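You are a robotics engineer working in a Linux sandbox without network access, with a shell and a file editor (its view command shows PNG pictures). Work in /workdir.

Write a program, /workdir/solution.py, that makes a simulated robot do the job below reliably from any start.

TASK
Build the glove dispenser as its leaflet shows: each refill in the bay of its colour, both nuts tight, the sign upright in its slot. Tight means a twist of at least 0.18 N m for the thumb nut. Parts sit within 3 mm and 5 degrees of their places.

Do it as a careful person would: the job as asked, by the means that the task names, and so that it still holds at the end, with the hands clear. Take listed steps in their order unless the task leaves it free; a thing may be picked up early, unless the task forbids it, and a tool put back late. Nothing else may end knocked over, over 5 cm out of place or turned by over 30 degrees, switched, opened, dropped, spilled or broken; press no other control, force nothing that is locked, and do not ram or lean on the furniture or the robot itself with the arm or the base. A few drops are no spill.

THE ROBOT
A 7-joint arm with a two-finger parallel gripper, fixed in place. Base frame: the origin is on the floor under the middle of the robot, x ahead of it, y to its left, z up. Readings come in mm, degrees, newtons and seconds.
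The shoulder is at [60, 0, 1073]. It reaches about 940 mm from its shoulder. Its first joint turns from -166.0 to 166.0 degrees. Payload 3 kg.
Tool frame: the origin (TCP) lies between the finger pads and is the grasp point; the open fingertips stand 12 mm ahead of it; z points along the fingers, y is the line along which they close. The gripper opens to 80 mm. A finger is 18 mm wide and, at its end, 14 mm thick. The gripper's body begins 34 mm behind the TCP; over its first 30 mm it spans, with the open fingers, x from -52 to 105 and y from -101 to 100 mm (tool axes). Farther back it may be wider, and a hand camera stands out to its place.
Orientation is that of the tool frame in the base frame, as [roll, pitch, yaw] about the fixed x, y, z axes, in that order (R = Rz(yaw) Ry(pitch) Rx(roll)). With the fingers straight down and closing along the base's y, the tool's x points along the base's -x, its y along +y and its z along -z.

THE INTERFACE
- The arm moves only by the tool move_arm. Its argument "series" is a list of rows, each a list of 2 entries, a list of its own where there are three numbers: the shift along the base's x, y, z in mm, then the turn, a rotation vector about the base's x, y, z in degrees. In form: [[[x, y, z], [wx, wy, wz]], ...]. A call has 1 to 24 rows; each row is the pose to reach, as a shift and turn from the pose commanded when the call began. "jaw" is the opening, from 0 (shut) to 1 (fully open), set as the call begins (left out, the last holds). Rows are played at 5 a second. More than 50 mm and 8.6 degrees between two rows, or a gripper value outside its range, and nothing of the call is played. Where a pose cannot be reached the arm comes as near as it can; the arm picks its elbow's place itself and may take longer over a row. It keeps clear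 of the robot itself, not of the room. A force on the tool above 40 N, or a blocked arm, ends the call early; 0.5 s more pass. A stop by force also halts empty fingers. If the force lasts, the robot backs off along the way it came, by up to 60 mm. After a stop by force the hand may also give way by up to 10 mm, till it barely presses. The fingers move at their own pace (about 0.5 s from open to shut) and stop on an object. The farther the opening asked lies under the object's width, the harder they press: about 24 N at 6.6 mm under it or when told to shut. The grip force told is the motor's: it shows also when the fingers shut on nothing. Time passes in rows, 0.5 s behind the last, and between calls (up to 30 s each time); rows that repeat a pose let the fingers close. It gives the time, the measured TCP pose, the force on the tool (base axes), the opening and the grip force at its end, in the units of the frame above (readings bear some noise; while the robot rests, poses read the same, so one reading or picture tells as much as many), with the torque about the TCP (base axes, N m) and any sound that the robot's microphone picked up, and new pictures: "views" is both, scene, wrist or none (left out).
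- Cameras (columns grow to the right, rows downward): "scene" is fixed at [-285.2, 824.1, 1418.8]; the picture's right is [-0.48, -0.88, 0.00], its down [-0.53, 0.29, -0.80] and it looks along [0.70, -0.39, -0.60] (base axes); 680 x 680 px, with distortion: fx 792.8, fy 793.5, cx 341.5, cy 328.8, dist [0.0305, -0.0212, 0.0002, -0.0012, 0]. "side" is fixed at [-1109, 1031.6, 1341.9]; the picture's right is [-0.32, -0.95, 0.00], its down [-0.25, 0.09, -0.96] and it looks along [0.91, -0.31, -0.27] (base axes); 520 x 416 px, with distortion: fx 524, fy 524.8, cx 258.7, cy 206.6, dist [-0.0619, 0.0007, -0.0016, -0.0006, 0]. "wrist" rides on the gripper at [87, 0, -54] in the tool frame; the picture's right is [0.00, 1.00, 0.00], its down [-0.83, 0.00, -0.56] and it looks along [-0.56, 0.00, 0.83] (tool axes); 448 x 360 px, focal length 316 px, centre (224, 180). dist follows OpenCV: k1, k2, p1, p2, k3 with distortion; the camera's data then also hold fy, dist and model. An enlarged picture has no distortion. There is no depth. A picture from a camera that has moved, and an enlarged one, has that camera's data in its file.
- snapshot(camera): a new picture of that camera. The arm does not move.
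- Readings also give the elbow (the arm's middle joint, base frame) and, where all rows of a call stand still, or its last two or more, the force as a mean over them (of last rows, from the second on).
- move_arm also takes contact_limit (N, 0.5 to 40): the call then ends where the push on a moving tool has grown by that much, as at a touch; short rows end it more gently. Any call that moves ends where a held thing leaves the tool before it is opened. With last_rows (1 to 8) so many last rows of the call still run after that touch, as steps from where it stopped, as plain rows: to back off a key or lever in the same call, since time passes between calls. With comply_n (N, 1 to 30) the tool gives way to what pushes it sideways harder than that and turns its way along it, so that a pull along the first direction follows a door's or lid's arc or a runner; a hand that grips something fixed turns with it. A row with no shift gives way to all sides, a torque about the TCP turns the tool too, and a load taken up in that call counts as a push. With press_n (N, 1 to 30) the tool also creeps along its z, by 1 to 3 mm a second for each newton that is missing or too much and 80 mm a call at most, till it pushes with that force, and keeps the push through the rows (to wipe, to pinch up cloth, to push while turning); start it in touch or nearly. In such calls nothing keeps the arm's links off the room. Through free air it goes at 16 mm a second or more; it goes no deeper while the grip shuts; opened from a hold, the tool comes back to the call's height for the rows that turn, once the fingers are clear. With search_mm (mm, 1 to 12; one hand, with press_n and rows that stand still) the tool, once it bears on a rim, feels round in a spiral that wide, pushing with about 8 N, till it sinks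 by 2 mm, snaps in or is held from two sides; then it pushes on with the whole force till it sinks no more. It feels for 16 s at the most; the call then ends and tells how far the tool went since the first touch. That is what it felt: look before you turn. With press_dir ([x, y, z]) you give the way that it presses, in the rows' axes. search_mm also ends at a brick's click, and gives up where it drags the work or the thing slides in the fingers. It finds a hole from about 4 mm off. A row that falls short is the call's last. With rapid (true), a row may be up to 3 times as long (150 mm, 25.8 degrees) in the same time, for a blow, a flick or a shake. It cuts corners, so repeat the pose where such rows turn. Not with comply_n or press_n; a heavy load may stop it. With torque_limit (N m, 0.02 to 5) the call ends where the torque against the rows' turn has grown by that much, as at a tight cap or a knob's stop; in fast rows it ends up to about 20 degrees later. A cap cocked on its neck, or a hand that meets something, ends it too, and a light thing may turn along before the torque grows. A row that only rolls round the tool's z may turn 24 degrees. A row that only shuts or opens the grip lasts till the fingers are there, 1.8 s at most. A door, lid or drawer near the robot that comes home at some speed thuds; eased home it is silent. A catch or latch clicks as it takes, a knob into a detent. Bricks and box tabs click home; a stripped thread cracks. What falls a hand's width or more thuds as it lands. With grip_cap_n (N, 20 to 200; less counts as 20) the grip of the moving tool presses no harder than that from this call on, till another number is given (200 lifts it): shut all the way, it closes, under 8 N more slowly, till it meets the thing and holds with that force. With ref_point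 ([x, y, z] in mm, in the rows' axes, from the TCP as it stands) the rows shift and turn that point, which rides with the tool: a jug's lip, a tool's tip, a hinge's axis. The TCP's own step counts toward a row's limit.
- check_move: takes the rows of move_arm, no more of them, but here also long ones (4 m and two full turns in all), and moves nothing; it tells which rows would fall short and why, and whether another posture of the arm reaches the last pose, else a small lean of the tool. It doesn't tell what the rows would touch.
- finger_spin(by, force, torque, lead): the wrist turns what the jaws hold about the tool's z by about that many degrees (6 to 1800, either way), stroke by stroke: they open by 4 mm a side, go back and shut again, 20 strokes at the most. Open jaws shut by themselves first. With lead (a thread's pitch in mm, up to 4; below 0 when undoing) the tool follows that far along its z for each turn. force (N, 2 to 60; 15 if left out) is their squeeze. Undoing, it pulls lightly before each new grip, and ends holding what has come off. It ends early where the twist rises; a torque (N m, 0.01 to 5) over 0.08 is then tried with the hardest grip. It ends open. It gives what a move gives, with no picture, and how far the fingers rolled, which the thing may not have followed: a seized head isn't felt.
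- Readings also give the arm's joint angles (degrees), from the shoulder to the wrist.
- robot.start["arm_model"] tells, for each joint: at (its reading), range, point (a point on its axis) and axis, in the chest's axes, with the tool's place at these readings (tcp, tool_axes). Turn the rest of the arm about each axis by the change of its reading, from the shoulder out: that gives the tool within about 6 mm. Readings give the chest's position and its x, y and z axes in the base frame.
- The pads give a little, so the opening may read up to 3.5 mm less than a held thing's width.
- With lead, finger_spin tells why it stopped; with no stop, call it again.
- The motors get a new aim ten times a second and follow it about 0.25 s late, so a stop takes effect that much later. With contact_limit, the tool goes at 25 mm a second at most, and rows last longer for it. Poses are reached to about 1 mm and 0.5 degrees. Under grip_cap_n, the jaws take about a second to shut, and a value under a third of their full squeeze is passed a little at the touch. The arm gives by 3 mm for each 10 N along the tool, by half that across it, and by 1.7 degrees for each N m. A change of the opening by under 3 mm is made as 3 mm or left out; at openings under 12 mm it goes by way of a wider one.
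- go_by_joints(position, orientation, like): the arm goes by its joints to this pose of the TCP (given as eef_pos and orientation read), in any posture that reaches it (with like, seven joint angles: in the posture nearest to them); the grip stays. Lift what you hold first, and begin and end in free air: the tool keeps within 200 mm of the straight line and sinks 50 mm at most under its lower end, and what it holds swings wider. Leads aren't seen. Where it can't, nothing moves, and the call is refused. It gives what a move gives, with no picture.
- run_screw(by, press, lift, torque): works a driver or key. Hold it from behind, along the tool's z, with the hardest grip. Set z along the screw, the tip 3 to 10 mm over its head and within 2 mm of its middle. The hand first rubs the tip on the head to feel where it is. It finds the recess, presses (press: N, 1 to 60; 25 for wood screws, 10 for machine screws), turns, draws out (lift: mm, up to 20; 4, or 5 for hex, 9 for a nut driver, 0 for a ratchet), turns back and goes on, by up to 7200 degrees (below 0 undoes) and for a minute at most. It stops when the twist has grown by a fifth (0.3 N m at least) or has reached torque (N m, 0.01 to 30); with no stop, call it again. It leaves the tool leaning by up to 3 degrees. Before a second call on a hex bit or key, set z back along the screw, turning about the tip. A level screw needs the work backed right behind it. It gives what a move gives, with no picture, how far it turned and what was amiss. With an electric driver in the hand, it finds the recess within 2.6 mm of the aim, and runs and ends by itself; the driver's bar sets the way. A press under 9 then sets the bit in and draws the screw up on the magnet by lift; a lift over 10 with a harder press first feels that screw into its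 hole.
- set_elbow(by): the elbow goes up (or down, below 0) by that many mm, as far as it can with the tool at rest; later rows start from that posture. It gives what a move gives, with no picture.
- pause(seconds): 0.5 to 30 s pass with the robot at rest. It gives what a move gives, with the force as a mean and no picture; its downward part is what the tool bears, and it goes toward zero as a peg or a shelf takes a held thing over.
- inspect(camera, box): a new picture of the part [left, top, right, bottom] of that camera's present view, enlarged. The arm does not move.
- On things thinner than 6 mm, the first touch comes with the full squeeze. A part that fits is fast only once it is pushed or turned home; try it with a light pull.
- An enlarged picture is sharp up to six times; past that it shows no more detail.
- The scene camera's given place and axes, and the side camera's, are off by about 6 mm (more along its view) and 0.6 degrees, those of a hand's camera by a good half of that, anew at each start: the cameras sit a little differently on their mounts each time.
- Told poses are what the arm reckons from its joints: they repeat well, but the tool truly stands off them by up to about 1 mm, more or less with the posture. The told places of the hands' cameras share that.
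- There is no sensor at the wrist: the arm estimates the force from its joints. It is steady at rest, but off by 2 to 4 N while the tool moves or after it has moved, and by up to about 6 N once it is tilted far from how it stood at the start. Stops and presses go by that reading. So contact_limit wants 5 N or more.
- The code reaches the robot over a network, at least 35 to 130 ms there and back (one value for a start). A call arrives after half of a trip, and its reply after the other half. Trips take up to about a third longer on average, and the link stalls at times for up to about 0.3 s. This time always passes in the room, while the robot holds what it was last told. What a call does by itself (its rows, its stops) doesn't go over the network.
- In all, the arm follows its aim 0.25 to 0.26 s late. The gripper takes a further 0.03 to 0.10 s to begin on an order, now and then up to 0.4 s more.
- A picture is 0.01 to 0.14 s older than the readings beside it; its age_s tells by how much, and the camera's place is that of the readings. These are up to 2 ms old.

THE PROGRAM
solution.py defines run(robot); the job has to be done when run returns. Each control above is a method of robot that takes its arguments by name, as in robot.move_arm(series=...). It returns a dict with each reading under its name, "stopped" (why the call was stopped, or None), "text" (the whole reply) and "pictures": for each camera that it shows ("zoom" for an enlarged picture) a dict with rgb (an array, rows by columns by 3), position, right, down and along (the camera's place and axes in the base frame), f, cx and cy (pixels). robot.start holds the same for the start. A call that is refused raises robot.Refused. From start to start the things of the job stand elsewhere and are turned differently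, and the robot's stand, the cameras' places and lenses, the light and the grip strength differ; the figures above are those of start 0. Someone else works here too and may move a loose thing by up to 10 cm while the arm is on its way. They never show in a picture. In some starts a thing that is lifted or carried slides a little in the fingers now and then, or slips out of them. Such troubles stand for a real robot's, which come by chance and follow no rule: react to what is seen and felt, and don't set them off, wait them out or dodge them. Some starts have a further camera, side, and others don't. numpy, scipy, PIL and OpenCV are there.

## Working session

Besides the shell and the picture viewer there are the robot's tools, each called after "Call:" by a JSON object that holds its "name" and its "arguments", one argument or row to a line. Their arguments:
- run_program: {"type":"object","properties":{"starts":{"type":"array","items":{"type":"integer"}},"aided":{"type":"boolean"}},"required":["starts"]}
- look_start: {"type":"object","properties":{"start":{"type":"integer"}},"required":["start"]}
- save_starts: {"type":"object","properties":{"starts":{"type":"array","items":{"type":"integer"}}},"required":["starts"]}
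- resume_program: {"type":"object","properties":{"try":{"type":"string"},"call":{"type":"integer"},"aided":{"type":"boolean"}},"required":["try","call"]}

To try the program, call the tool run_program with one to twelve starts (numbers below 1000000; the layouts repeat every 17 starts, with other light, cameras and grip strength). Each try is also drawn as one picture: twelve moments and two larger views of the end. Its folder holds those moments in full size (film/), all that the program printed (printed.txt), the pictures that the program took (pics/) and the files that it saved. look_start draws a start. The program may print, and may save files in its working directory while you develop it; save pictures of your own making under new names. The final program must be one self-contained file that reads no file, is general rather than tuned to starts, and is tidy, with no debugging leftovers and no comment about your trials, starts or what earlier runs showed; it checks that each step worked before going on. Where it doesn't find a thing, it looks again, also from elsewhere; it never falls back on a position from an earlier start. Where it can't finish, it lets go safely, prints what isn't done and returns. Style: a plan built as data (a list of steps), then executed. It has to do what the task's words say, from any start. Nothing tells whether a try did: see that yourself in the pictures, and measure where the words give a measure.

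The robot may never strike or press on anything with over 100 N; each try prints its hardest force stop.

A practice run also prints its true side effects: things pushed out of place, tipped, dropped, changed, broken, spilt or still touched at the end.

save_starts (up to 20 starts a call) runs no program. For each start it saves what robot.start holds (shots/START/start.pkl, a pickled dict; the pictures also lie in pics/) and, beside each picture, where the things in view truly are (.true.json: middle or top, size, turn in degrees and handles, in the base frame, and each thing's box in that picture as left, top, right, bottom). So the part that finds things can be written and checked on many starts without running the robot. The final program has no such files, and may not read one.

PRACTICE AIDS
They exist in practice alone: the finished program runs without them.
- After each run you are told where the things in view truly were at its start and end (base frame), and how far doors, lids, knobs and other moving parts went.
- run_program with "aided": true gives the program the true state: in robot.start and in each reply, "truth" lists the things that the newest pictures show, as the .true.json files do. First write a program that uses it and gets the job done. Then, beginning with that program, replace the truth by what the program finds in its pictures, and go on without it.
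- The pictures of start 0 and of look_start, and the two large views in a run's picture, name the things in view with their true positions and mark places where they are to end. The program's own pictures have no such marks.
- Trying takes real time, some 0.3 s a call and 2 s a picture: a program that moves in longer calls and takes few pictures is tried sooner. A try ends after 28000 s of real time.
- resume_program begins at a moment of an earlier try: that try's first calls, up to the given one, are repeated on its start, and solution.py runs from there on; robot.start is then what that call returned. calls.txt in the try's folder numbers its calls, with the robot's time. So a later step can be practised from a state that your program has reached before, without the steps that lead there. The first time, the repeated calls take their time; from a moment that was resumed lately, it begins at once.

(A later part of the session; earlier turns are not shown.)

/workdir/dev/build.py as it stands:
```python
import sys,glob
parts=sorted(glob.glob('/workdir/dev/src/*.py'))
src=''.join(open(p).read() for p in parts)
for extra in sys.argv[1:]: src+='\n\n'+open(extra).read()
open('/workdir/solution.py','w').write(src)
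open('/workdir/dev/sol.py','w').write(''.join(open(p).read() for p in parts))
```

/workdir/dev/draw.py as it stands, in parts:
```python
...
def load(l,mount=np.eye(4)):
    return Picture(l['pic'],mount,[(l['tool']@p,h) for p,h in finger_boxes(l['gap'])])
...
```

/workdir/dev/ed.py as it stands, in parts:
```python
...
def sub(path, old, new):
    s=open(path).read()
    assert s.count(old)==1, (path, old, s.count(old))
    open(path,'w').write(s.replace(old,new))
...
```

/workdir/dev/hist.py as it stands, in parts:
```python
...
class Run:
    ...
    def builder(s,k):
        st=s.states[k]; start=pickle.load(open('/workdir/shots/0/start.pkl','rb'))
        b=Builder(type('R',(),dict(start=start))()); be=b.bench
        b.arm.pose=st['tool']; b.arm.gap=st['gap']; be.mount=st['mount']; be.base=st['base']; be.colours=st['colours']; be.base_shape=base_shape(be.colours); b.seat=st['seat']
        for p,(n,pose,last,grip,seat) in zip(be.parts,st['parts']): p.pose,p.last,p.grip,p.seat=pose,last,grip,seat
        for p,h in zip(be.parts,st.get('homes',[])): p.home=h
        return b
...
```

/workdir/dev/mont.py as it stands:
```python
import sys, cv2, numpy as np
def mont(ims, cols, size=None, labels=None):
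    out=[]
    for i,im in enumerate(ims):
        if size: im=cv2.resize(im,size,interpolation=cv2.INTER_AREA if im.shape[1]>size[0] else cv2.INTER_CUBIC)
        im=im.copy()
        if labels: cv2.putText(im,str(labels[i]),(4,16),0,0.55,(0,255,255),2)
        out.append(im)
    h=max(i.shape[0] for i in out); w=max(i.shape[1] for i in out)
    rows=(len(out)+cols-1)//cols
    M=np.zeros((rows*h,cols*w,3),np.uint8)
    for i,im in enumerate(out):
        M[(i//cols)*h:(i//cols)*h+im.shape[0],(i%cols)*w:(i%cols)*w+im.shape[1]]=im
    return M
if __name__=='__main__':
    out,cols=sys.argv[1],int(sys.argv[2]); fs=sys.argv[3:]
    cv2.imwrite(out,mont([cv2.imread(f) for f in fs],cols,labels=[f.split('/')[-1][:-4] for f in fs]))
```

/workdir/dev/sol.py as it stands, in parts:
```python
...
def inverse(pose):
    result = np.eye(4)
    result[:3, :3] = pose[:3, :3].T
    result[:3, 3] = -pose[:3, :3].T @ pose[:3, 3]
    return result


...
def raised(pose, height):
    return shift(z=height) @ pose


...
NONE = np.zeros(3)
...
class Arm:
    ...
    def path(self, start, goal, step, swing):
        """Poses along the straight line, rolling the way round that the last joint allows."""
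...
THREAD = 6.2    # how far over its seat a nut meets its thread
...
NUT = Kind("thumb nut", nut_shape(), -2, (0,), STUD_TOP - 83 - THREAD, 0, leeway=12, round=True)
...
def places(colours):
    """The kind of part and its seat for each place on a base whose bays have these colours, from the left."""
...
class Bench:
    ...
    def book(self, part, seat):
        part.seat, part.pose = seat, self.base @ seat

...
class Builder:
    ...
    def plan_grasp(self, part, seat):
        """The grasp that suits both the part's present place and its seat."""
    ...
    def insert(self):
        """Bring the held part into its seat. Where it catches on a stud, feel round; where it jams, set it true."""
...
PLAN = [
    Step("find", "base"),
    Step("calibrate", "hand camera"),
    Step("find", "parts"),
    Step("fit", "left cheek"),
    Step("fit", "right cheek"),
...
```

```bash
cd /workdir; cat dev/src/c_vision.py
```

```text
# ---------------------------------------------------------------- pictures

HUES = {"orange": (25, 22), "green": (140, 28), "teal": (182, 24), "blue": (222, 24)}


class Picture:
    """An undistorted picture, with its camera's pose and the boxes of the fingers in it."""

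    def __init__(self, data, mount=np.eye(4), fingers=()):
        self.told = shift(*data["position"])
        self.told[:3, :3] = Rotation.from_matrix(np.array([data["right"], data["down"], data["along"]]).T).as_matrix()
        self.camera = self.told @ mount
        self.focus, self.middle = data["f"], np.array([data["cx"], data["cy"]]) - 0.5
        self.size = np.array(data["rgb"].shape[1::-1])
        self.fingers = list(fingers)
        self.image = cv2.GaussianBlur(data["rgb"].astype(np.float32), (0, 0), 0.7)
        self.grain = max(0.5, float(np.median(np.abs(self.image[1:] - self.image[:-1]))))
        self._colours = {}

    @property
    def eye(self):
        return self.camera[:3, 3]

    def project(self, points):
        """Pixels and depths of points."""
        local = carry(inverse(self.camera), points)
        depth = np.maximum(local[..., 2], 1e-3)
        return self.middle + self.focus * local[..., :2] / depth[..., None], depth

    def ray(self, pixel):
        return self.camera[:3, :3] @ np.r_[(pixel - self.middle) / self.focus, 1]

    def shows(self, points, boxes=()):
        """Which points lie within the picture and behind none of the boxes or fingers."""
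        pixels, depth = self.project(points)
        free = (depth > 10) & np.all((pixels > 3) & (pixels < self.size - 4), axis=1)
        for pose, half in list(boxes) + self.fingers:
            back = inverse(pose)
            start = carry(back, points)
            way = unit(carry(back, self.eye) - start) + 1e-9
            low, high = (0.1 - half - start) / way, (half - 0.1 - start) / way
            leave = np.maximum(low, high).min(1)
            free &= (leave < np.minimum(low, high).max(1)) | (leave < 0.5)
        return free

    def read(self, layer, pixels):
        pixels = np.atleast_2d(pixels).astype(np.float32)
        pixels = pixels[None] if pixels.ndim == 2 else pixels
        return cv2.remap(layer, pixels, None, cv2.INTER_LINEAR, borderMode=cv2.BORDER_REPLICATE)

    def colour(self, name):
        """How well each pixel has the named colour, from 0 to 1."""
        if not self._colours:
            soft = cv2.GaussianBlur(self.image, (0, 0), 0.8) + 3
            tint = (soft / soft.mean(2, keepdims=True))[::4, ::4].reshape(-1, 3)
            greyish = tint[np.ptp(tint, axis=1) < 0.3]
            cast = np.median(greyish, 0) if len(greyish) > 0.08 * len(tint) else np.ones(3)
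            hue, purity, value = cv2.split(cv2.cvtColor((soft / cast).astype(np.float32), cv2.COLOR_RGB2HSV))
            usual = np.median(value)
            for colour, (middle, spread) in HUES.items():
                least = 0.62 if colour == "orange" else 0.3
                akin = ramp(abs(wrap(hue - middle)), spread + 6, spread - 6)
                self._colours[colour] = akin * ramp(purity, least, least + 0.12)
            self._colours["grey"] = ramp(purity, 0.36, 0.22)
            self._colours["white"] = self._colours["grey"] * ramp(value, min(0.7 * usual, 35), min(1.5 * usual, 70))
            self._colours["black"] = ramp(purity, 0.42, 0.27) * ramp(value, 2.2 * usual, 1.5 * usual)
        return self._colours[name]


def ramp(values, low, high):
    return np.clip((values - low) / (high - low), 0, 1).astype(np.float32)


def boxes_of(shape, pose):
    return placed(shape.solids, pose)


# ---------------------------------------------------------------- fitting a shape to pictures

RADII = (4, 2.5, 1.5, 0.9, 0.6)     # how far round its edges a shape's image is sought, pass by pass


@dataclass
class Fit:
    pose: np.ndarray
    support: float = 0.0        # share of the visible edges that the pictures bear out
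    colour: float = 0.0         # share of the visible spots that have the right colour
    seen: float = 0.0           # share of the edges facing the camera that are in view
    information: np.ndarray = field(default_factory=lambda: np.eye(6) * 1e-6)

    @property
    def score(self):
        return self.support + 0.5 * self.colour


class Matches:
    """For the visible edge points of a posed shape, the nearest strong edge in a picture."""

    def __init__(self, picture, shape, pose, boxes, radius, doubt=np.eye(6) * 9):
        local, tangents, dark, curves, probes = shape.edges_from(carry(inverse(pose), picture.eye))
        points = carry(pose, local)
        pixels, depth = picture.project(points)
        along = picture.project(carry(pose, local + tangents * 0.1))[0] - pixels
        stretch = np.linalg.norm(along, axis=1) * 10
        keep = picture.shows(carry(pose, probes), list(boxes) + boxes_of(shape, pose))
        keep &= stretch * depth > 0.15 * picture.focus
        self.picture, self.seen = picture, keep.mean() if len(keep) else 0.0
        self.local, self.count = local[keep], int(keep.sum())
        if not self.count:
            return
        pixels, along, curves = pixels[keep], unit(along[keep]), curves[keep]
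        self.normal = along[:, ::-1] * [-1, 1]
        self.scale = picture.focus / depth[keep]
        darker = np.sign(((picture.project(carry(pose, local + dark * 0.1))[0][keep] - pixels) * self.normal).sum(1))
        possible = 2.5 * np.linalg.norm(self.sensitivity(pose)[1] @ doubt, axis=1) + 0.3 * self.scale
        self.window = np.clip(np.minimum(radius * self.scale, possible), 1.6, 60)
        offset, strength = self.search(pixels, along, darker)
        self.target = pixels + offset[:, None] * self.normal
        self.firmness = ramp(strength, 1.5 * picture.grain, 5 * picture.grain)
        self.share = np.minimum(1, 4 / np.bincount(curves)[curves])
        self.length = np.sqrt(self.share) * np.minimum(1, stretch[keep] / self.scale)
        self.near = abs(offset) < np.maximum(0.9, 0.5 * self.scale)

    def search(self, pixels, along, darker):
        steps = np.arange(-np.ceil(self.window.max()) - 1, np.ceil(self.window.max()) + 1.1, 0.5)
        line = pixels[:, None] + steps[None, :, None] * self.normal[:, None]
        profile = sum(self.picture.read(self.picture.image, line + k * along[:, None]) for k in (-1.3, 0, 1.3)) / 3
        slope = profile[:, 2:] - profile[:, :-2]
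        strength = np.where(darker[:, None] * slope.sum(2) > 0, 0, np.sqrt((slope ** 2).mean(2)))
        before, here, after = strength[:, :-2], strength[:, 1:-1], strength[:, 2:]
        distance = steps[2:-2] / self.window[:, None]
        peaks = (here >= before) & (here > after) & (abs(distance) <= 1)
        best = np.arange(len(pixels)), np.argmax(peaks * np.sqrt(here) * np.exp(-0.5 * distance ** 2), axis=1)
        bend = np.minimum(before[best] - 2 * here[best] + after[best], -1e-6)
        offset = steps[2:-2][best[1]] + np.clip(0.25 * (before[best] - after[best]) / bend, -0.5, 0.5)
        return offset, here[best] * peaks[best]

    def sensitivity(self, pose):
        """The points' pixels, and how they move across their edges with a shift and a turn of the thing."""
        points = carry(pose, self.local)
        pixels, depth = self.picture.project(points)
        inward = -((pixels - self.picture.middle) * self.normal).sum(1)
        gradient = np.column_stack([self.normal * self.picture.focus, inward]) / depth[:, None]
        gradient = gradient @ self.picture.camera[:3, :3].T
        return pixels, np.hstack([gradient, np.cross(points - pose[:3, 3], gradient) * np.pi / 180])

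    def equations(self, pose):
        """Weighted Jacobian and residuals."""
        pixels, jacobian = self.sensitivity(pose)
        residual = ((pixels - self.target) * self.normal).sum(1)
        robust = 1 / (1 + (residual / (0.3 * self.window)) ** 2) ** 2
        weight = np.sqrt(robust * self.firmness * self.share) / np.hypot(0.45, 0.15 * self.scale)
        return jacobian * weight[:, None], residual * weight


def colour_agreement(picture, shape, pose, boxes):
    points = carry(pose, np.reshape([spot[0] for spot in shape.spots], (-1, 3)))
    faces = np.reshape([spot[1] for spot in shape.spots], (-1, 3)) @ pose[:3, :3].T
    names = np.array([spot[2] for spot in shape.spots])
    shown = picture.shows(points, list(boxes) + boxes_of(shape, pose))
    shown &= (unit(picture.eye - points) * faces).sum(1) > 0.2
    votes = [picture.read(picture.colour(name), picture.project(points[shown & (names == name)])[0]).mean()
             for name in set(names[shown])]
    return float(np.mean(votes)) if votes else 0.5


def fit_shape(pictures, shape, guess, slack, boxes=(), radii=RADII, axes=np.eye(3)):
    """Refine a pose. slack is how far it may leave the guess, in shifts and turns along the axes."""
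    pose = guess.copy()
    prior = np.kron(np.eye(2), axes.T) / np.array(slack, float)[:, None]
    for radius in radii:
        matches = [m for m in (Matches(p, shape, pose, boxes, radius, np.linalg.inv(prior)) for p in pictures) if m.count]
        if sum(m.count for m in matches) < 12:
            return Fit(guess)
        for _ in range(3):
            rows = [m.equations(pose) for m in matches] + [(prior, prior @ difference(guess, pose))]
            jacobian, residual = np.vstack([r[0] for r in rows]), np.concatenate([r[1] for r in rows])
            information = jacobian.T @ jacobian
            step = -np.linalg.solve(information, jacobian.T @ residual)
            position = pose[:3, 3] + step[:3]
            pose = turn(step[3:], 1.0) @ pose
            pose[:3, 3] = position
    support = sum((m.length * m.near * m.firmness).sum() for m in matches) / sum(m.length.sum() for m in matches)
    return Fit(pose, float(support), colour_agreement(pictures[0], shape, pose, boxes),
               max(m.seen for m in matches), information)


def best_fit(pictures, shape, guesses, slack, boxes, enough, radii=RADII, axes=np.eye(3)):
    """The best fit from several guesses, the first being the likeliest; ends at one that is borne out well enough."""
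    best = fit_shape(pictures, shape, guesses[0], slack, boxes, [radius for radius in radii if radius <= 1.5], axes)
    for guess in guesses:
        fit = fit_shape(pictures, shape, guess, slack, boxes, radii, axes)
        if fit.support > best.support + (0.02 if apart(fit.pose, best.pose)[0] > 1 else -0.02):
            best = fit
        if best.support > enough:
            break
    return best


def near(pose, step):
    """A pose and its neighbours on the table."""
    return [pose @ shift(x, y) for x, y in itertools.product((0, step, -step), repeat=2)]


# ---------------------------------------------------------------- searching a picture

def colour_patches(picture, colour, bridge):
    """Middles and areas of a colour's patches on a level plane 1 mm under the eye; small gaps are bridged."""
    mask = (picture.colour(colour) > 0.4).astype(np.uint8)
    count, groups = cv2.connectedComponents(cv2.dilate(mask, np.ones((bridge, bridge))))
    for number in range(1, count):
        hull = cv2.convexHull(cv2.findNonZero(mask * (groups == number)))[:, 0]
        rays = np.array([picture.ray(pixel) for pixel in hull])
        if cv2.contourArea(hull) > 15 and rays[:, 2].max() < -0.1:
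            moments = cv2.moments((rays[:, :2] / -rays[:, 2:] * 1000).astype(np.float32))
            yield colour, np.array([moments["m10"], moments["m01"]]) / moments["m00"] / 1000, moments["m00"] / 1e6


def label_rows(picture):
    """Guesses of the base's pose and of its bays' colours, from three coloured labels in a row."""
    guesses = []
    for bridge in (31, 21, 13, 7, 3):
        for trio in itertools.product(*(colour_patches(picture, colour, bridge) for colour in REFILL_COLOURS)):
            for left, middle, right in itertools.permutations(trio):
                drop = 2 * BAY_PITCH / max(np.linalg.norm(right[1] - left[1]), 1e-6)
                if (drop < 1500 and np.linalg.norm(left[1] + right[1] - 2 * middle[1]) * drop < 16
                        and all(150 < patch[2] * drop ** 2 < 1200 for patch in trio)):
                    row = picture.eye + np.r_[(left[1] + middle[1] + right[1]) / 3, -1] * drop
                    pose = shift(*row) @ turn(Z, bearing(right[1] - left[1])) @ shift(0, -LABEL_Y, -0.8)
                    if all(apart(pose, other)[0] > 5 for other, _ in guesses):
                        guesses.append((pose, (left[0], middle[0], right[0])))
    return guesses


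class TopView:
    """A picture laid flat on level planes over a square of the table, as layers of edges and colours."""

    def __init__(self, picture, middle, half, cell):
        self.picture, self.cell = picture, cell
        steps = np.arange(-half, half + cell, cell)
        self.grid = np.dstack(np.meshgrid(middle[0] + steps, middle[1] + steps))
        self.layers = {}

    def layer(self, height, name):
        if (height, name) not in self.layers:
            pixels, depth = self.picture.project(np.dstack([self.grid, np.full(self.grid.shape[:2], height)]))
            inside = ((depth > 10) & np.all((pixels > 1) & (pixels < self.picture.size - 2), axis=2)).astype(np.float32)
            pixels = np.clip(pixels, -1, 2000)
            if name == "edges":
                blur = max(0.3, 0.45 * self.cell * self.picture.focus / max(self.picture.eye[2] - height, 50))
                flat = np.sqrt(self.picture.read(cv2.GaussianBlur(self.picture.image, (0, 0), blur), pixels))
                gx, gy = cv2.Sobel(flat, -1, 1, 0), cv2.Sobel(flat, -1, 0, 1)
                power = (gx ** 2 + gy ** 2).mean(2) + 4.0
                layers = [(gx ** 2 - gy ** 2).mean(2) / power, 2 * (gx * gy).mean(2) / power,
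                          gx.mean(2) / np.sqrt(power), gy.mean(2) / np.sqrt(power)]
            else:
                layers = [self.picture.read(self.picture.colour(name), pixels)]
            self.layers[height, name] = [layer * inside for layer in layers]
        return self.layers[height, name]

    def scores(self, terms, angle, margin):
        """The sum of the terms with the thing turned by an angle, for each place of its origin."""
        spin = turn(Z, angle)
        size = len(self.grid) - 2 * margin
        total = np.zeros((size, size), np.float32)
        for point, name, normal, signed, weight in terms:
            column, row = np.rint(carry(spin, point)[:2] / self.cell).astype(int) + margin
            nx, ny = spin[:2, :2] @ normal[:2]
            gains = (1,) if name != "edges" else (0, 0, nx, ny) if signed else (nx * nx - ny * ny, 2 * nx * ny)
            for gain, layer in zip(gains, self.layer(2 * round(point[2] / 2), name)):
                if gain:
                    total += layer[row:row + size, column:column + size] * np.float32(gain * weight)
        return total


def search_terms(shape, rest, cell):
    """What shows from above of a thing at rest: (point, layer, edge normal, whether signed, weight)."""
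    rows, up = shape.samples(), rest[2, :3]
    upward = 0.75 * abs(up).max()
    rows = rows[np.maximum(rows[:, 6:9] @ up, rows[:, 9:12] @ up) > upward]
    curves = [rows[rows[:, 16] == number] for number in np.unique(rows[:, 16])]
    terms = []
    for curve in curves:
        count = int(np.clip(np.linalg.norm(curve[-1, :3] - curve[0, :3]) / (3 * cell) + 1, 2, 12))
        for row in curve[((np.arange(count) + 0.5) * len(curve) / count).astype(int)]:
            normal = unit(np.cross(Z, rest[:3, :3] @ row[3:6]))
            darker = np.sign(normal @ rest[:3, :3] @ row[12:15])
            terms.append([carry(rest, row[:3]), "edges", normal * (-darker or 1), bool(darker), count ** -0.5])
    total = sum(term[4] for term in terms)
    terms = [term[:4] + [term[4] / total] for term in terms]
    spots = [spot for spot in shape.spots if spot[1] @ up > upward or (spot[2] == "teal" and spot[1] @ up > -0.5)]
    return terms + [[carry(rest, point), colour, NONE, False, 0.8 / len(spots)] for point, _, colour in spots]


def search_picture(picture, shape, rests, middle, reach, period, count):
    """The likeliest poses within reach of the middle, for a thing that rests as in one of the given poses."""
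    extent = max(np.linalg.norm((abs(rest[:3, :3]) @ shape.half)[:2]) for rest in rests)
    cell = 1.5 if extent < 30 else 2.5
    margin = int(extent / cell) + 2
    view = TopView(picture, middle, reach + margin * cell, cell)
    angles = np.linspace(0, period, max(1, int(np.radians(period) * extent / (2.2 * cell))), endpoint=False)
    found = []
    for rest in rests:
        terms = search_terms(shape, rest, cell)
        best, best_angle = -np.inf, 0
        for angle in angles:
            scores = view.scores(terms, angle, margin)
            best, best_angle = np.maximum(best, scores), np.where(scores > best, angle, best_angle)
        for _ in range(count):
            row, column = np.unravel_index(np.argmax(best), best.shape)
            pose = shift(*view.grid[row + margin, column + margin]) @ turn(Z, best_angle[row, column]) @ rest
            found.append((best[row, column], pose))
            cv2.circle(best, (int(column), int(row)), int(14 / cell), 0, -1)
    return [pose for score, pose in sorted(found, key=first, reverse=True) if score >= 0.55]
```

```bash
cd /workdir; cat dev/dbg.py dev/inj.py dev/hist.py dev/ft1.py dev/ed.py dev/ov.sh dev/lg2.sh; diff <(cat dev/src_026/b_shapes.py) dev/src/b_shapes.py
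```

```text
import sys, pickle, traceback, time as _time
np.set_printoptions(precision=2, suppress=True, linewidth=220)
LOG = []; STATES = {}; CUR = {}
class Spy:
    def __init__(self, robot):
        self._r = robot; self.start = robot.start; self.Refused = robot.Refused; self.n = 0; self.truth = {}; CUR["spy"] = self
    def __getattr__(self, name):
        def call(**kw):
            r = getattr(self._r, name)(**kw); self.n += 1
            if name == "check_move": print(f"  #{self.n} CHECK {len(kw['series'])}", r["text"].split("truth")[0][:130].replace("\n", " "))
            if r.get("truth"): CUR["truth"] = r["truth"]
            for t in r.get("truth") or []:
                if not all(k in t for k in ("centre", "yaw", "tilt")): continue
                old = self.truth.setdefault(t["name"], [])
                if not any(np.linalg.norm(np.subtract(t["centre"], o["centre"])) < 1.9 and abs(wrap(t["yaw"] - o["yaw"])) < 1.9 and abs(t["tilt"] - o["tilt"]) < 1.9 for o in old):
                    old.append(t); print("   TRUE", t["name"], t["centre"], t["yaw"], t["tilt"])
            if "eef_pos" in r and name not in ("snapshot", "inspect"):
                o = {k: (round(float(v), 2) if isinstance(v, float) else v) for k, v in kw.items() if k != "series"}
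                s = kw.get("series")
                print(f"  #{self.n} t{r['time_s']:.0f} {name[:6]} {len(s) if s else ''} {s[-1] if s else ''} {o or ''} -> {r['eef_pos']} F{r['contact_force']} g{r['finger_gap']}/{r['finger_force']} q7 {r['joint angles'][6]} ez {r['elbow'][2]:.0f} {r['stopped'] or ''}")
                if r["stopped"] or name not in ("move_arm", "pause") or "sound" in r["text"] or "hear" in r["text"]: print("     TEXT", " | ".join(l for l in r["text"].splitlines() if not l.startswith(("time_s", "eef_pos", "orient", "contact_f", "finger_g", "finger_f", "joint", "elbow", "chest", "truth"))))
            return r
        return call
_fit_shape = fit_shape
def overlay(pic, shape, pose, boxes):
    k = 1.4
    im = cv2.resize((255 * (np.clip(pic.image[..., ::-1], 0, 255) / 255.) ** .7).astype(np.uint8), None, fx=k, fy=k, interpolation=cv2.INTER_CUBIC)
    m = Matches(pic, shape, pose, boxes, 0.6)
    if m.count:
        for u, ok in zip(pic.project(carry(pose, m.local))[0], m.near * m.firmness):
            cv2.circle(im, tuple((((u + .5) * k - .5) * 8).astype(int).tolist()), 7, (0, 255, 0) if ok > .5 else (0, 0, 255), -1, cv2.LINE_AA, 3)
    return im
def fit_shape(pictures, shape, guess, slack, boxes=(), *a, **kw):
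    f = _fit_shape(pictures, shape, guess, slack, boxes, *a, **kw); CUR["fits"] = CUR.get("fits", 0) + 1
    who = sys._getframe(1).f_code.co_name
    if who in ("refine_base",): show(f, who, 1, pictures, shape, guess, boxes)
    return f
def show(f, who, tries, pictures, shape, guess, boxes):
    n = len(LOG); LOG.append(0)
    print(f" FIT{n} {who} x{tries} sup {f.support:.2f} col {f.colour:.2f} seen {f.seen:.2f} moved {to_twist(inverse(guess) @ f.pose)} at {f.pose[:3, 3]} yaw {bearing(f.pose[:3, 0]):.2f} pics {[getattr(p, 'n', None) for p in pictures]}")
    if who != "spot_fallen" or f.support > 0.55: cv2.imwrite(f"fit{n:03d}.jpg", np.hstack([overlay(p, shape, f.pose, boxes) for p in pictures]))
    be = CUR["builder"].bench
    STATES[n] = dict(who=who, pics=[(getattr(p, "n", None), p.camera, p.fingers) for p in pictures], tool=be.arm.pose, gap=be.arm.gap, mount=be.mount, base=be.base, colours=be.colours, seat=CUR["builder"].seat,
                     parts=[(p.kind.name, p.pose, p.last, p.grip, p.seat) for p in be.parts], homes=[p.home for p in be.parts], guess=guess, result=f.pose, truth=CUR.get('truth'))
_best_fit = best_fit
def best_fit(pictures, shape, guesses, slack, boxes, *a, **kw):
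    CUR["fits"] = 0
    f = _best_fit(pictures, shape, guesses, slack, boxes, *a, **kw)
    who = sys._getframe(1).f_code.co_name
    show(f, "spot_fallen" if who == "<listcomp>" else who, CUR["fits"] - 1, pictures, shape, guesses[0], boxes)
    return f
_picture = Bench.picture
def _numbered(self, data):
    p = _picture(self, data); p.n = CUR["spy"].n; return p
Bench.picture = _numbered
_init = Builder.__init__
def _binit(self, robot):
    _init(self, robot); CUR["builder"] = self
Builder.__init__ = _binit
def _trace(cls, name):
    fn = getattr(cls, name)
    def w(self, *a, **k):
        if name not in ("plan_grasp", "off_seat", "spot_base", "seen_in_seat"): print(f"> {name}", *[x if isinstance(x, str) else x.name if isinstance(x, Kind) else x.kind.name for x in a if isinstance(x, (Kind, Part, str))])
        try:
            r = fn(self, *a, **k)
        except Trouble as e:
            if not hasattr(e, "told"): print(f"! {name}: {type(e).__name__} {e}"); e.told = 1
            raise
        if name == "plan_grasp": print(f" GRASP {a[0].kind.name} cost {r.cost:.2f}", "" if r.tool is None else f"gap {r.gap} grip {to_twist(inverse(r.grip))[:3]} pitch {np.degrees(np.arccos(min(1,-r.tool[2,2]))):.0f} posture {np.array(self.arm.posture(r.tool))} {np.array(self.arm.posture(self.bench.base @ r.seat @ inverse(r.grip)))}")
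        if name == "spot_fallen": print(" FALLEN", None if a[0].pose is None else (a[0].pose[:3, 3], a[0].pose[2, :3]))
        if name == "plan_turn": print(f" TURN cost {r[0].cost:.2f} gap {r[0].gap} at {inverse(r[0].grip)[:3, 3]} tool z {r[0].tool[:3, 2]} x {r[0].tool[:3, 0]} then z {(r[1] @ inverse(r[0].grip))[:3, 2]} rest {r[1][:3, 3]} up {r[1][2, :3]}")
        if name == "off_seat": print(" OFF", r)
        if name == "spot_base": print(" SPOT", r and (round(r.support, 2), round(r.seen, 2), r.pose[:3, 3], round(bearing(r.pose[:3, 0]), 2)))
        if name == "seen_in_seat": print(" SEAT", a[0].kind.name, r)
        if name in ("follow_nut", "stands_fast"): print(" HEIGHT", name, r)
        if name == "confirm": print(" CONFIRM", None if a[0].pose is None else a[0].pose[:3, 3])
        if name == "calibrate" and cls is Bench: print(" MOUNT", to_twist(self.mount), "BASE", self.base[:3, 3], bearing(self.base[:3, 0]))
        if name == "survey": print(" PARTS", [(p.kind.name, None if p.pose is None else np.round(p.pose[:3, 3], 1).tolist()) for p in self.parts if p.seat is None])
        return r
    setattr(cls, name, w)
for _n in "spot_fallen find_base follow_base calibrate confirm spot_base seen_in_seat check_seat check_all survey".split(): _trace(Bench, _n)
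for _n in "plan_turn stand_up set_down plan_grasp surround take line_up tip_in feel_round straighten insert off_seat let_go put_back steady gauge fit follow_nut stands_fast tighten withdraw recover give_up".split(): _trace(Builder, _n)
_run = run
def run(robot):
    print("wall", _time.strftime("%H:%M:%S"))
    try:
        _run(Spy(robot))
    except Exception:
        print(traceback.format_exc()[-700:])
    pickle.dump(STATES, open("states.pkl", "wb"))
    print("cpu", _time.process_time(), "wall", _time.strftime("%H:%M:%S")); print(("\u200b" * 1) + " " * 2600)
_line_up = Builder.line_up
def line_up(self):
    if "rng" not in CUR:
        rng = CUR["rng"] = np.random.default_rng(int(abs(np.sum(CUR["spy"].start["pictures"]["wrist"]["rgb"]))))
        CUR["drops"] = {rng.choice([0, 1]), rng.choice([2, 3, 4]), rng.choice([5, 5, 6, 7])}
    rng, arm, bench = CUR["rng"], self.arm, self.bench
    n = sum(p.seat is not None for p in bench.parts)
    if n in CUR["drops"]:
        CUR["drops"].discard(n)
        goal = self.over_seat(CARRY - carry(self.seat, bench.held.kind.foot)[2])
        poses = arm.path(at_height(arm.pose, goal[2, 3]), goal, 5, 2)
        share = rng.uniform(0.0, 1.0); pose = poses[int(share * len(poses))]
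        a = rng.uniform(0, 2 * np.pi); tilt = rng.uniform(3, 22)
        pose = pose @ turn([np.cos(a), 0.4 * np.sin(a), 0], tilt)
        print("> INJECT", bench.held.kind.name, round(share, 2), round(tilt))
        bench.travel(pose); arm.set_jaws(80); arm.set_jaws(0)
        raise Trouble("injected drop")
    return _line_up(self)
Builder.line_up = line_up
import sys,glob,json,re,pickle; sys.path.insert(0,'/workdir/dev')
import sol
from sol import *
np.set_printoptions(precision=2,suppress=True,linewidth=200)
class Run:
    def __init__(s,name):
        s.dir=f'/workdir/runs/{name}'; s.states=pickle.load(open(s.dir+'/states.pkl','rb'))
        calls=[int(l.split()[0]) for l in open(s.dir+'/calls.txt') if 'snapshot' in l or 'inspect' in l]
        files=sorted((f for f in glob.glob(s.dir+'/pics/*.png') if '/000_' not in f),key=lambda f:int(f.split('/')[-1].split('_')[0]))
        s.files=dict(zip(calls,files)); s.log=open(s.dir+'/printed.txt').read().splitlines()
        s.info={}; cur=''; phase=''; true={}
        for l in s.log:
            if l.startswith('> fit '): cur=l[6:]
            if l.startswith('> '): phase=l[2:].split()[0]
            m=re.match(r'\s+TRUE (.*?) \[(.*?)\] (\S+) (\S+)',l)
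            if m: true[m[1]]=(np.array(m[2].split(','),float),float(m[3]),float(m[4]))
            m=re.match(r' FIT(\d+) ',l)
            if m: s.info[int(m[1])]=dict(cur=cur,phase=phase,true=dict(true),line=l)
    def data(s,n):
        f=s.files[n]; d=json.load(open(f[:-3]+'json')); d['rgb']=cv2.imread(f)[...,::-1].copy(); return d
    def pics(s,k):
        out=[]
        for n,cam,fing in s.states[k]['pics']:
            p=Picture(s.data(n),fingers=fing); p.camera=cam; out.append(p)
        return out
    def builder(s,k):
        st=s.states[k]; start=pickle.load(open('/workdir/shots/0/start.pkl','rb'))
        b=Builder(type('R',(),dict(start=start))()); be=b.bench
        b.arm.pose=st['tool']; b.arm.gap=st['gap']; be.mount=st['mount']; be.base=st['base']; be.colours=st['colours']; be.base_shape=base_shape(be.colours); b.seat=st['seat']
        for p,(n,pose,last,grip,seat) in zip(be.parts,st['parts']): p.pose,p.last,p.grip,p.seat=pose,last,grip,seat
        for p,h in zip(be.parts,st.get('homes',[])): p.home=h
        return b
def overlay(pic, shape, pose, boxes, k=1.4):
    im = cv2.resize((255 * (np.clip(pic.image[..., ::-1], 0, 255) / 255.) ** .7).astype(np.uint8), None, fx=k, fy=k, interpolation=cv2.INTER_CUBIC)
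    m = Matches(pic, shape, pose, boxes, 0.6)
    if m.count:
        for u, ok in zip(pic.project(carry(pose, m.local))[0], m.near * m.firmness):
            cv2.circle(im, tuple((((u + .5) * k - .5) * 8).astype(int).tolist()), 7, (0, 255, 0) if ok > .5 else (0, 0, 255), -1, cv2.LINE_AA, 3)
    return im
from hist import *
import time
r=Run('026_start33'); b=r.builder(12); be=b.bench
for p in be.parts: p.home=p.pose if p.seat is None else shift(383,528,760)@turn(Z,132)
part=[p for p in be.parts if p.kind is CHEEK and p.seat is None][0]
part.last=shift(561,359,920); part.pose=None
pics=[Picture(r.data(n),be.mount) for n in (127,181,217)]
it=iter(pics); be.look_at=lambda *a: next(it)
t=time.time(); be.spot_fallen(part,0); print(time.time()-t, to_twist(part.pose), part.pose[2,:3], part.fallen)
cv2.imwrite('../v/f1.png',np.hstack([overlay(p,part.kind.shape,part.pose,be.boxes(without=part),1.2) for p in pics]))
b.arm.reaches=lambda g: True
for k in range(2):
    t=time.time(); g,rest=b.plan_turn(part); print(time.time()-t, g.cost, g.gap, inverse(g.grip), g.tool, rest, rest@inverse(g.grip), b.arm.posture(g.tool), b.arm.posture(rest@inverse(g.grip)),sep='\n')
    part.pose=rest
D,K,B,G,H,V,S,A=[f'/workdir/dev/src/{n}.py' for n in ('d_arm','e_kit','f_bench','g_build','h_plan','c_vision','b_shapes','a_geometry')]
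def sub(path, old, new):
    s=open(path).read()
    assert s.count(old)==1, (path, old, s.count(old))
    open(path,'w').write(s.replace(old,new))
def between(path, a, b, new):
    s=open(path).read(); i=s.index(a); j=s.index(b,i) if b else len(s)
    open(path,'w').write(s[:i]+new+s[j:])
#!/bin/bash
for d in /workdir/runs/$1_start*; do echo "== $(basename $d): $(grep -v '^\s*$' $d/printed.txt | sed 's/  */ /g' | grep -E '^!|^> (feel|straighten|put_back|give|follow_base|INJECT|stand_up)|Could|built|Error|CONFIRM None|FALLEN None|passed its limit.*$' | grep -v TEXT | sed 's/^ #\([0-9]*\) .*passed its limit.*/STOP#\1/; s/Trouble //; s/; the commanded.*//' | cut -c1-90 | uniq -c | sed 's/^ *1 //; s/^ *//' | head -${2:-14} | tr '\n' '|')"; done
#!/bin/bash
# lg2.sh run pattern before after [occurrence]
grep -v '^\s*$' /workdir/runs/$1/printed.txt | grep -v ' pause ' | grep -v "TEXT wrist_torque: [^|]*$" | sed 's/  */ /g; s/; the commanded.*//' > /tmp/lg2.txt
n=$(grep -n -E "$2" /tmp/lg2.txt | sed -n "${5:-1}p" | cut -d: -f1)
sed -n "$((n-$3>0?n-$3:1)),$((n+$4))p" /tmp/lg2.txt | cut -c1-${W:-200}
83c83
<         self.solids += [(pose @ place, half) for place, half in other.solids]
---
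>         self.solids += placed(other.solids, pose)
205c205
<              ((-26, 26), (-90, 90), (-165, -110)))
---
>              ((-42, 42), (-92, 92), (-165, -102)))
207c207
<     wrist = [(turn(Z, angle) @ shift(z=-180), np.array([44.0, 18.0, 70.0])) for angle in (0, 45, 90, 135)]
---
>     wrist = [(turn(Z, angle) @ shift(z=-181), np.array([48.0, 20.0, 79.0])) for angle in (0, 45, 90, 135)]
```

```bash
cd /workdir; cat dev/mock1.py | head -60; cat dev/lay.py | head -40; ls shots/0 shots/0/pics; python -c "
import json;d=json.load(open('shots/0/pics/000_scene.true.json'));print(json.dumps(d)[:3500])"; ls runs | sed 's/_start/ /' | awk '{a[$1]=a[$1]" "$2} END{for(k in a) print k":"a[k]}' | sort
```

```text
import sys; sys.path.insert(0,'/workdir/dev')
from sol import *
import pickle
np.set_printoptions(precision=2,suppress=True,linewidth=200)
st=pickle.load(open('/workdir/shots/0/start.pkl','rb'))
class R:
    Refused=RuntimeError; start=st
    def __init__(s): s.pose=None
    def reply(s):
        r=dict(st); r['eef_pos']=s.pose[:3,3].tolist(); r['orientation']=Rotation.from_matrix(s.pose[:3,:3]).as_euler('xyz',degrees=True).tolist(); r['stopped']=None; return r
    def move_arm(s,series,**k):
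        o=s.pose
        for sh,w in series:
            s.pose=turn(w,1.0)@o; s.pose[:3,3]=o[:3,3]+sh
            p=inverse(b.bench.base@b.seat)@s.pose@part.grip
            print(carry(p,[0,75,-67.5])+[0,0,67.5],carry(p,[0,-75,-67.5])+[0,0,67.5])
        print('--',k); return s.reply()
r=R(); b=Builder(r); b.bench.base=shift(400,450,732)@turn(Z,30); b.seat=places(REFILL_COLOURS)['sign'][1]
part=b.bench.parts[-1]; part.grip=inverse(hand_pose((0,14,54.5),90,7))
r.pose=b.over_seat(28); b.arm.note(r.reply()); b.arm.joints=[0]*6+[b.arm.posture(r.pose)[1]]
b.tip_in()
import json,glob,pickle,numpy as np,cv2
from mont import mont
def things(s):
    out={}
    for f in glob.glob(f'/workdir/shots/{s}/pics/*.true.json'):
        for t in json.load(open(f))['things']: out[(t['name'],tuple(t['centre']))]=t
    for f in glob.glob(f'/workdir/runs/009_start{s}/log.pkl'):
        for l in pickle.load(open(f,'rb')):
            for t in l['truth']: out[(t['name'],tuple(t['centre']))]=t
    return [t for t in out.values() if 'foot_top_z' in t]
if __name__=='__main__':
  ims=[]; names={}
  for s in range(17):
    T=things(s); b=[t for t in T if t['name']=='dispenser base'][0]
    az=np.arctan2(b['centre'][1],b['centre'][0]-60); c,sn=np.cos(az),np.sin(az)
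    im=np.full((300,440,3),255,np.uint8)
    def P(x,y):
        x-=60; r,t=c*x+sn*y,-sn*x+c*y
        return int(220-t*.33),int(400-r*.33)
    cv2.circle(im,(220,400),int(805*.33),(200,200,200))
    for t in T:
        names.setdefault(t['name'],[]).append(t['foot_top_z'][1]-720)
        a=np.radians(t['yaw']); u=np.array([np.cos(a),np.sin(a)]); v=np.array([-u[1],u[0]])
        pts=[P(*(np.array(t['centre'][:2])+i*u*t['size'][0]/2+j*v*t['size'][1]/2)) for i,j in((1,1),(1,-1),(-1,-1),(-1,1))]
        h=t['foot_top_z'][1]-720
        col=(0,0,255) if h>200 else (255,0,0) if h>100 else (0,130,0) if h>40 else (120,120,120)
        cv2.polylines(im,[np.array(pts)],True,col,1,cv2.LINE_AA)
        if t['name']=='dispenser base':
            for i in(1,-1): cv2.circle(im,P(*(np.array(t['centre'][:2])+i*u*109+v*44)),2,(0,0,0),-1)
    cv2.putText(im,str(s),(5,20),0,.6,(0,0,0),2); ims.append(im)
  cv2.imwrite('/workdir/v/a.png',mont(ims,5)); print({k:(len(v),max(v)) for k,v in names.items()})
shots/0:
pics
start.pkl

shots/0/pics:
000_scene.json
000_scene.png
000_scene.true.json
000_side.json
000_side.png
000_side.true.json
000_wrist.json
000_wrist.png
000_wrist.true.json
{"time_s": 0.0, "things": [{"name": "dispenser base", "centre": [435.0, 480.0, 774.0], "size": [240.0, 174.0, 108.0], "yaw": -47.0, "tilt": 0, "foot_top_z": [720.0, 828.0], "box": [221, 272, 405, 467]}, {"name": "side cheek", "centre": [195.0, 643.0, 760.0], "size": [18.0, 120.0, 73.0], "yaw": -41.0, "tilt": 0, "foot_top_z": [724.0, 797.0], "box": [216, 508, 340, 589]}, {"name": "side cheek", "centre": [255.0, 591.0, 760.0], "size": [18.0, 120.0, 73.0], "yaw": -41.0, "tilt": 0, "foot_top_z": [724.0, 797.0], "box": [242, 451, 356, 527]}, {"name": "blue glove refill", "centre": [277.0, 778.0, 760.0], "size": [40.0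, 116.0, 72.0], "yaw": -41.0, "tilt": 0, "foot_top_z": [724.0, 796.0], "box": [55, 495, 190, 592]}, {"name": "green glove refill", "centre": [327.0, 735.0, 760.0], "size": [40.0, 116.0, 72.0], "yaw": -41.0, "tilt": 0, "foot_top_z": [724.0, 796.0], "box": [86, 450, 211, 540]}, {"name": "orange glove refill", "centre": [377.0, 692.0, 760.0], "size": [40.0, 116.0, 72.0], "yaw": -41.0, "tilt": 0, "foot_top_z": [724.0, 796.0], "box": [115, 409, 231, 493]}, {"name": "keeper bar", "centre": [622.0, 351.0, 729.0], "size": [238.0, 24.0, 10.0], "yaw": 37.0, "tilt": 0, "foot_top_z": [724.0, 734.0], "box": [266, 266, 411, 315]}, {"name": "gloves sign", "centre": [730.0, 315.0, 791.0], "size": [150.0, 4.0, 135.0], "yaw": 37.0, "tilt": 0, "foot_top_z": [724.0, 859.0], "box": [282, 171, 368, 265]}, {"name": "thumb nut", "centre": [626.0, 245.0, 731.0], "size": [26.0, 26.0, 15.0], "yaw": -53.0, "tilt": 0, "foot_top_z": [724.0, 739.0], "box": [385, 261, 403, 276]}, {"name": "thumb nut", "centre": [578.0, 209.0, 731.0], "size": [26.0, 26.0, 15.0], "yaw": -53.0, "tilt": 0, "foot_top_z": [724.0, 739.0], "box": [421, 269, 438, 284]}]}
002: 6
003: 6
004: 6
005: 6
006: 3
007: 3
008: 3
009: 0 1 2 3 4 5 7 8 9
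010: 0
011: 0
012: 0
013: 0
014: 0
015: 0
016: 0
017: 0
018: 0
019: 0
020: 0
021: 1 2 3
022: 1 2 3 4 5 6 7 8
023: 10 11 12 13 14 15 16 18 19 20 21 9
024: 10 12 9
025: 11 12 13 14 15 16 18 19 20 21 22 9
026: 23 24 25 26 27 28 29 30 31 32 33 34
027: 0 1 10 11 2 3 4 5 6 7 8 9
```

```bash
cd /workdir/dev; cat > gp.py <<'EOF'
from hist import *
import sol, time
RUNS={}
for d in sorted(glob.glob('/workdir/runs/02[2356]_start*')):
    RUNS[int(d.split('start')[1])%17]=d.split('/')[-1]
def plans(name):
    r=Run(name); k=min(k for k,s in r.states.items() if s['who']=='see_loose'); b=r.builder(k); be=b.bench
    out=[]
    for step in PLAN:
        if step.action!='fit': continue
        kind,seat=places(be.colours)[step.thing]
        loose=[p for p in be.parts if p.kind is kind and p.seat is None]
        g,p=min(((b.plan_grasp(p,seat),p) for p in loose),key=lambda e:e[0].cost)
        if g.tool is None: out.append(f'{step.thing[:7]} NONE'); be.book(p,seat); continue
        h=inverse(g.grip)
        out.append(f'{g.cost:.1f}/g{g.gap:.0f}/o{h[1,3]:.0f}/p{np.degrees(np.arccos(min(1,-g.tool[2,2]))):.0f}')
        be.book(p,g.seat if kind is not NUT else raised(g.seat,-THREAD))
    return out
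if __name__=='__main__':
    for l in range(17): print(l,RUNS[l],' '.join(plans(RUNS[l])),flush=True)
EOF
python - <<'EOF'
import sys; sys.path.insert(0,'/workdir/dev')
from ed import *
sub(S,"""             ((-42, 42), (-92, 92), (-165, -102)))""","""             ((-27, 27), (-92, 92), (-165, -106)), ((-38, 38), (-58, 0), (-165, -102)))""")
sub(S,"np.array([48.0, 20.0, 79.0])","np.array([45.0, 18.6, 79.0])")
EOF
cd /workdir; python dev/build.py; cd dev; time python gp.py
```

```text
0 026_start34 0.2/g36/o0/p0 0.7/g36/o0/p7 2.1/g58/o14/p7 1.2/g52/o14/p0 0.7/g58/o-0/p0 3.4/g78/o42/p7 0.2/g44/o0/p0 1.7/g44/o0/p0 0.2/g22/o14/p0
1 025_start18 0.7/g36/o0/p7 0.7/g36/o0/p7 3.1/g52/o28/p20 1.5/g52/o0/p7 0.7/g58/o-0/p0 1.0/g42/o50/p0 1.5/g44/o0/p0 right t NONE 0.2/g22/o14/p0
2 025_start19 0.2/g36/o0/p0 0.7/g36/o0/p7 2.1/g52/o-0/p14 1.2/g52/o14/p0 0.7/g58/o-0/p0 2.3/g54/o50/p0 0.2/g44/o0/p0 2.0/g44/o0/p0 0.2/g22/o14/p0
3 025_start20 0.2/g36/o0/p0 0.3/g36/o0/p0 0.9/g52/o-0/p0 0.8/g52/o-0/p0 0.7/g58/o-0/p0 0.8/g42/o42/p0 0.2/g44/o0/p0 0.3/g44/o0/p0 0.2/g22/o14/p0
4 025_start21 0.2/g36/o0/p0 0.2/g36/o0/p0 1.0/g52/o-0/p0 0.8/g52/o-0/p0 0.7/g58/o-0/p0 1.0/g42/o50/p0 0.2/g44/o0/p0 2.2/g44/o0/p0 0.2/g22/o14/p0
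5 025_start22 0.6/g36/o0/p0 0.2/g36/o0/p0 1.2/g52/o-0/p0 0.8/g52/o-0/p0 0.7/g58/o-0/p0 0.6/g42/o42/p0 0.7/g44/o0/p0 0.2/g44/o0/p0 0.2/g22/o14/p0
6 026_start23 0.2/g36/o0/p0 0.7/g36/o0/p7 1.4/g52/o0/p7 0.8/g52/o-0/p0 1.5/g58/o28/p0 1.0/g42/o50/p0 0.2/g44/o0/p0 1.5/g44/o0/p0 0.2/g22/o14/p0
7 026_start24 0.7/g36/o0/p7 1.3/g36/o0/p7 1.8/g52/o14/p7 1.2/g52/o14/p0 0.7/g58/o-0/p0 1.0/g42/o50/p0 0.2/g44/o0/p0 2.3/g44/o0/p0 0.2/g22/o14/p0
8 026_start25 0.7/g36/o0/p7 0.7/g36/o0/p7 2.5/g52/o0/p20 1.9/g52/o-0/p14 1.2/g58/o0/p7 1.0/g42/o50/p0 0.2/g44/o0/p0 2.0/g44/o0/p0 0.2/g22/o14/p0
9 026_start26 0.2/g36/o0/p0 0.2/g36/o0/p0 1.0/g48/o-0/p0 0.8/g52/o-0/p0 1.1/g58/o14/p0 1.0/g42/o42/p7 0.2/g44/o0/p0 2.0/g44/o0/p0 0.2/g22/o14/p0
10 026_start27 0.2/g36/o0/p0 0.2/g36/o0/p0 0.8/g52/o-0/p0 1.0/g52/o-0/p0 0.7/g58/o-0/p0 1.0/g42/o50/p0 0.2/g44/o0/p0 1.7/g44/o0/p0 0.2/g22/o14/p0
11 026_start28 0.2/g36/o0/p0 0.2/g36/o0/p0 1.3/g52/o0/p7 0.9/g52/o-0/p0 0.7/g58/o-0/p0 2.2/g66/o42/p0 0.2/g44/o0/p0 0.2/g44/o0/p0 0.2/g22/o14/p0
12 026_start29 0.2/g36/o0/p0 0.2/g36/o0/p0 2.6/g52/o0/p16 1.0/g48/o-0/p0 0.7/g58/o-0/p0 1.0/g42/o50/p0 0.2/g44/o0/p0 1.7/g44/o0/p0 0.2/g22/o14/p0
13 026_start30 0.2/g36/o0/p0 0.7/g36/o0/p7 2.5/g52/o14/p14 1.4/g52/o0/p8 1.0/g58/o-0/p0 1.4/g42/o50/p0 0.2/g44/o0/p0 1.9/g44/o0/p0 0.2/g22/o14/p0
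14 026_start31 0.2/g36/o0/p0 0.7/g36/o0/p7 1.8/g52/o14/p7 0.8/g52/o-0/p0 1.6/g58/o28/p0 1.1/g42/o42/p7 0.2/g44/o0/p0 3.0/g44/o0/p0 0.2/g22/o14/p0
15 026_start32 0.7/g36/o0/p7 0.7/g36/o0/p7 0.9/g52/o-0/p0 0.8/g52/o-0/p0 0.7/g58/o-0/p0 1.0/g42/o50/p0 0.2/g44/o0/p0 2.0/g44/o0/p0 0.2/g22/o14/p0
16 026_start33 0.4/g36/o0/p0 0.7/g36/o0/p7 1.7/g52/o0/p8 1.1/g52/o-0/p0 0.7/g58/o-0/p0 1.7/g42/o50/p0 0.2/g44/o0/p0 1.8/g44/o0/p0 1.3/g22/o14/p14
real	0m16.036s
user	0m16.026s
sys	0m0.113s
```

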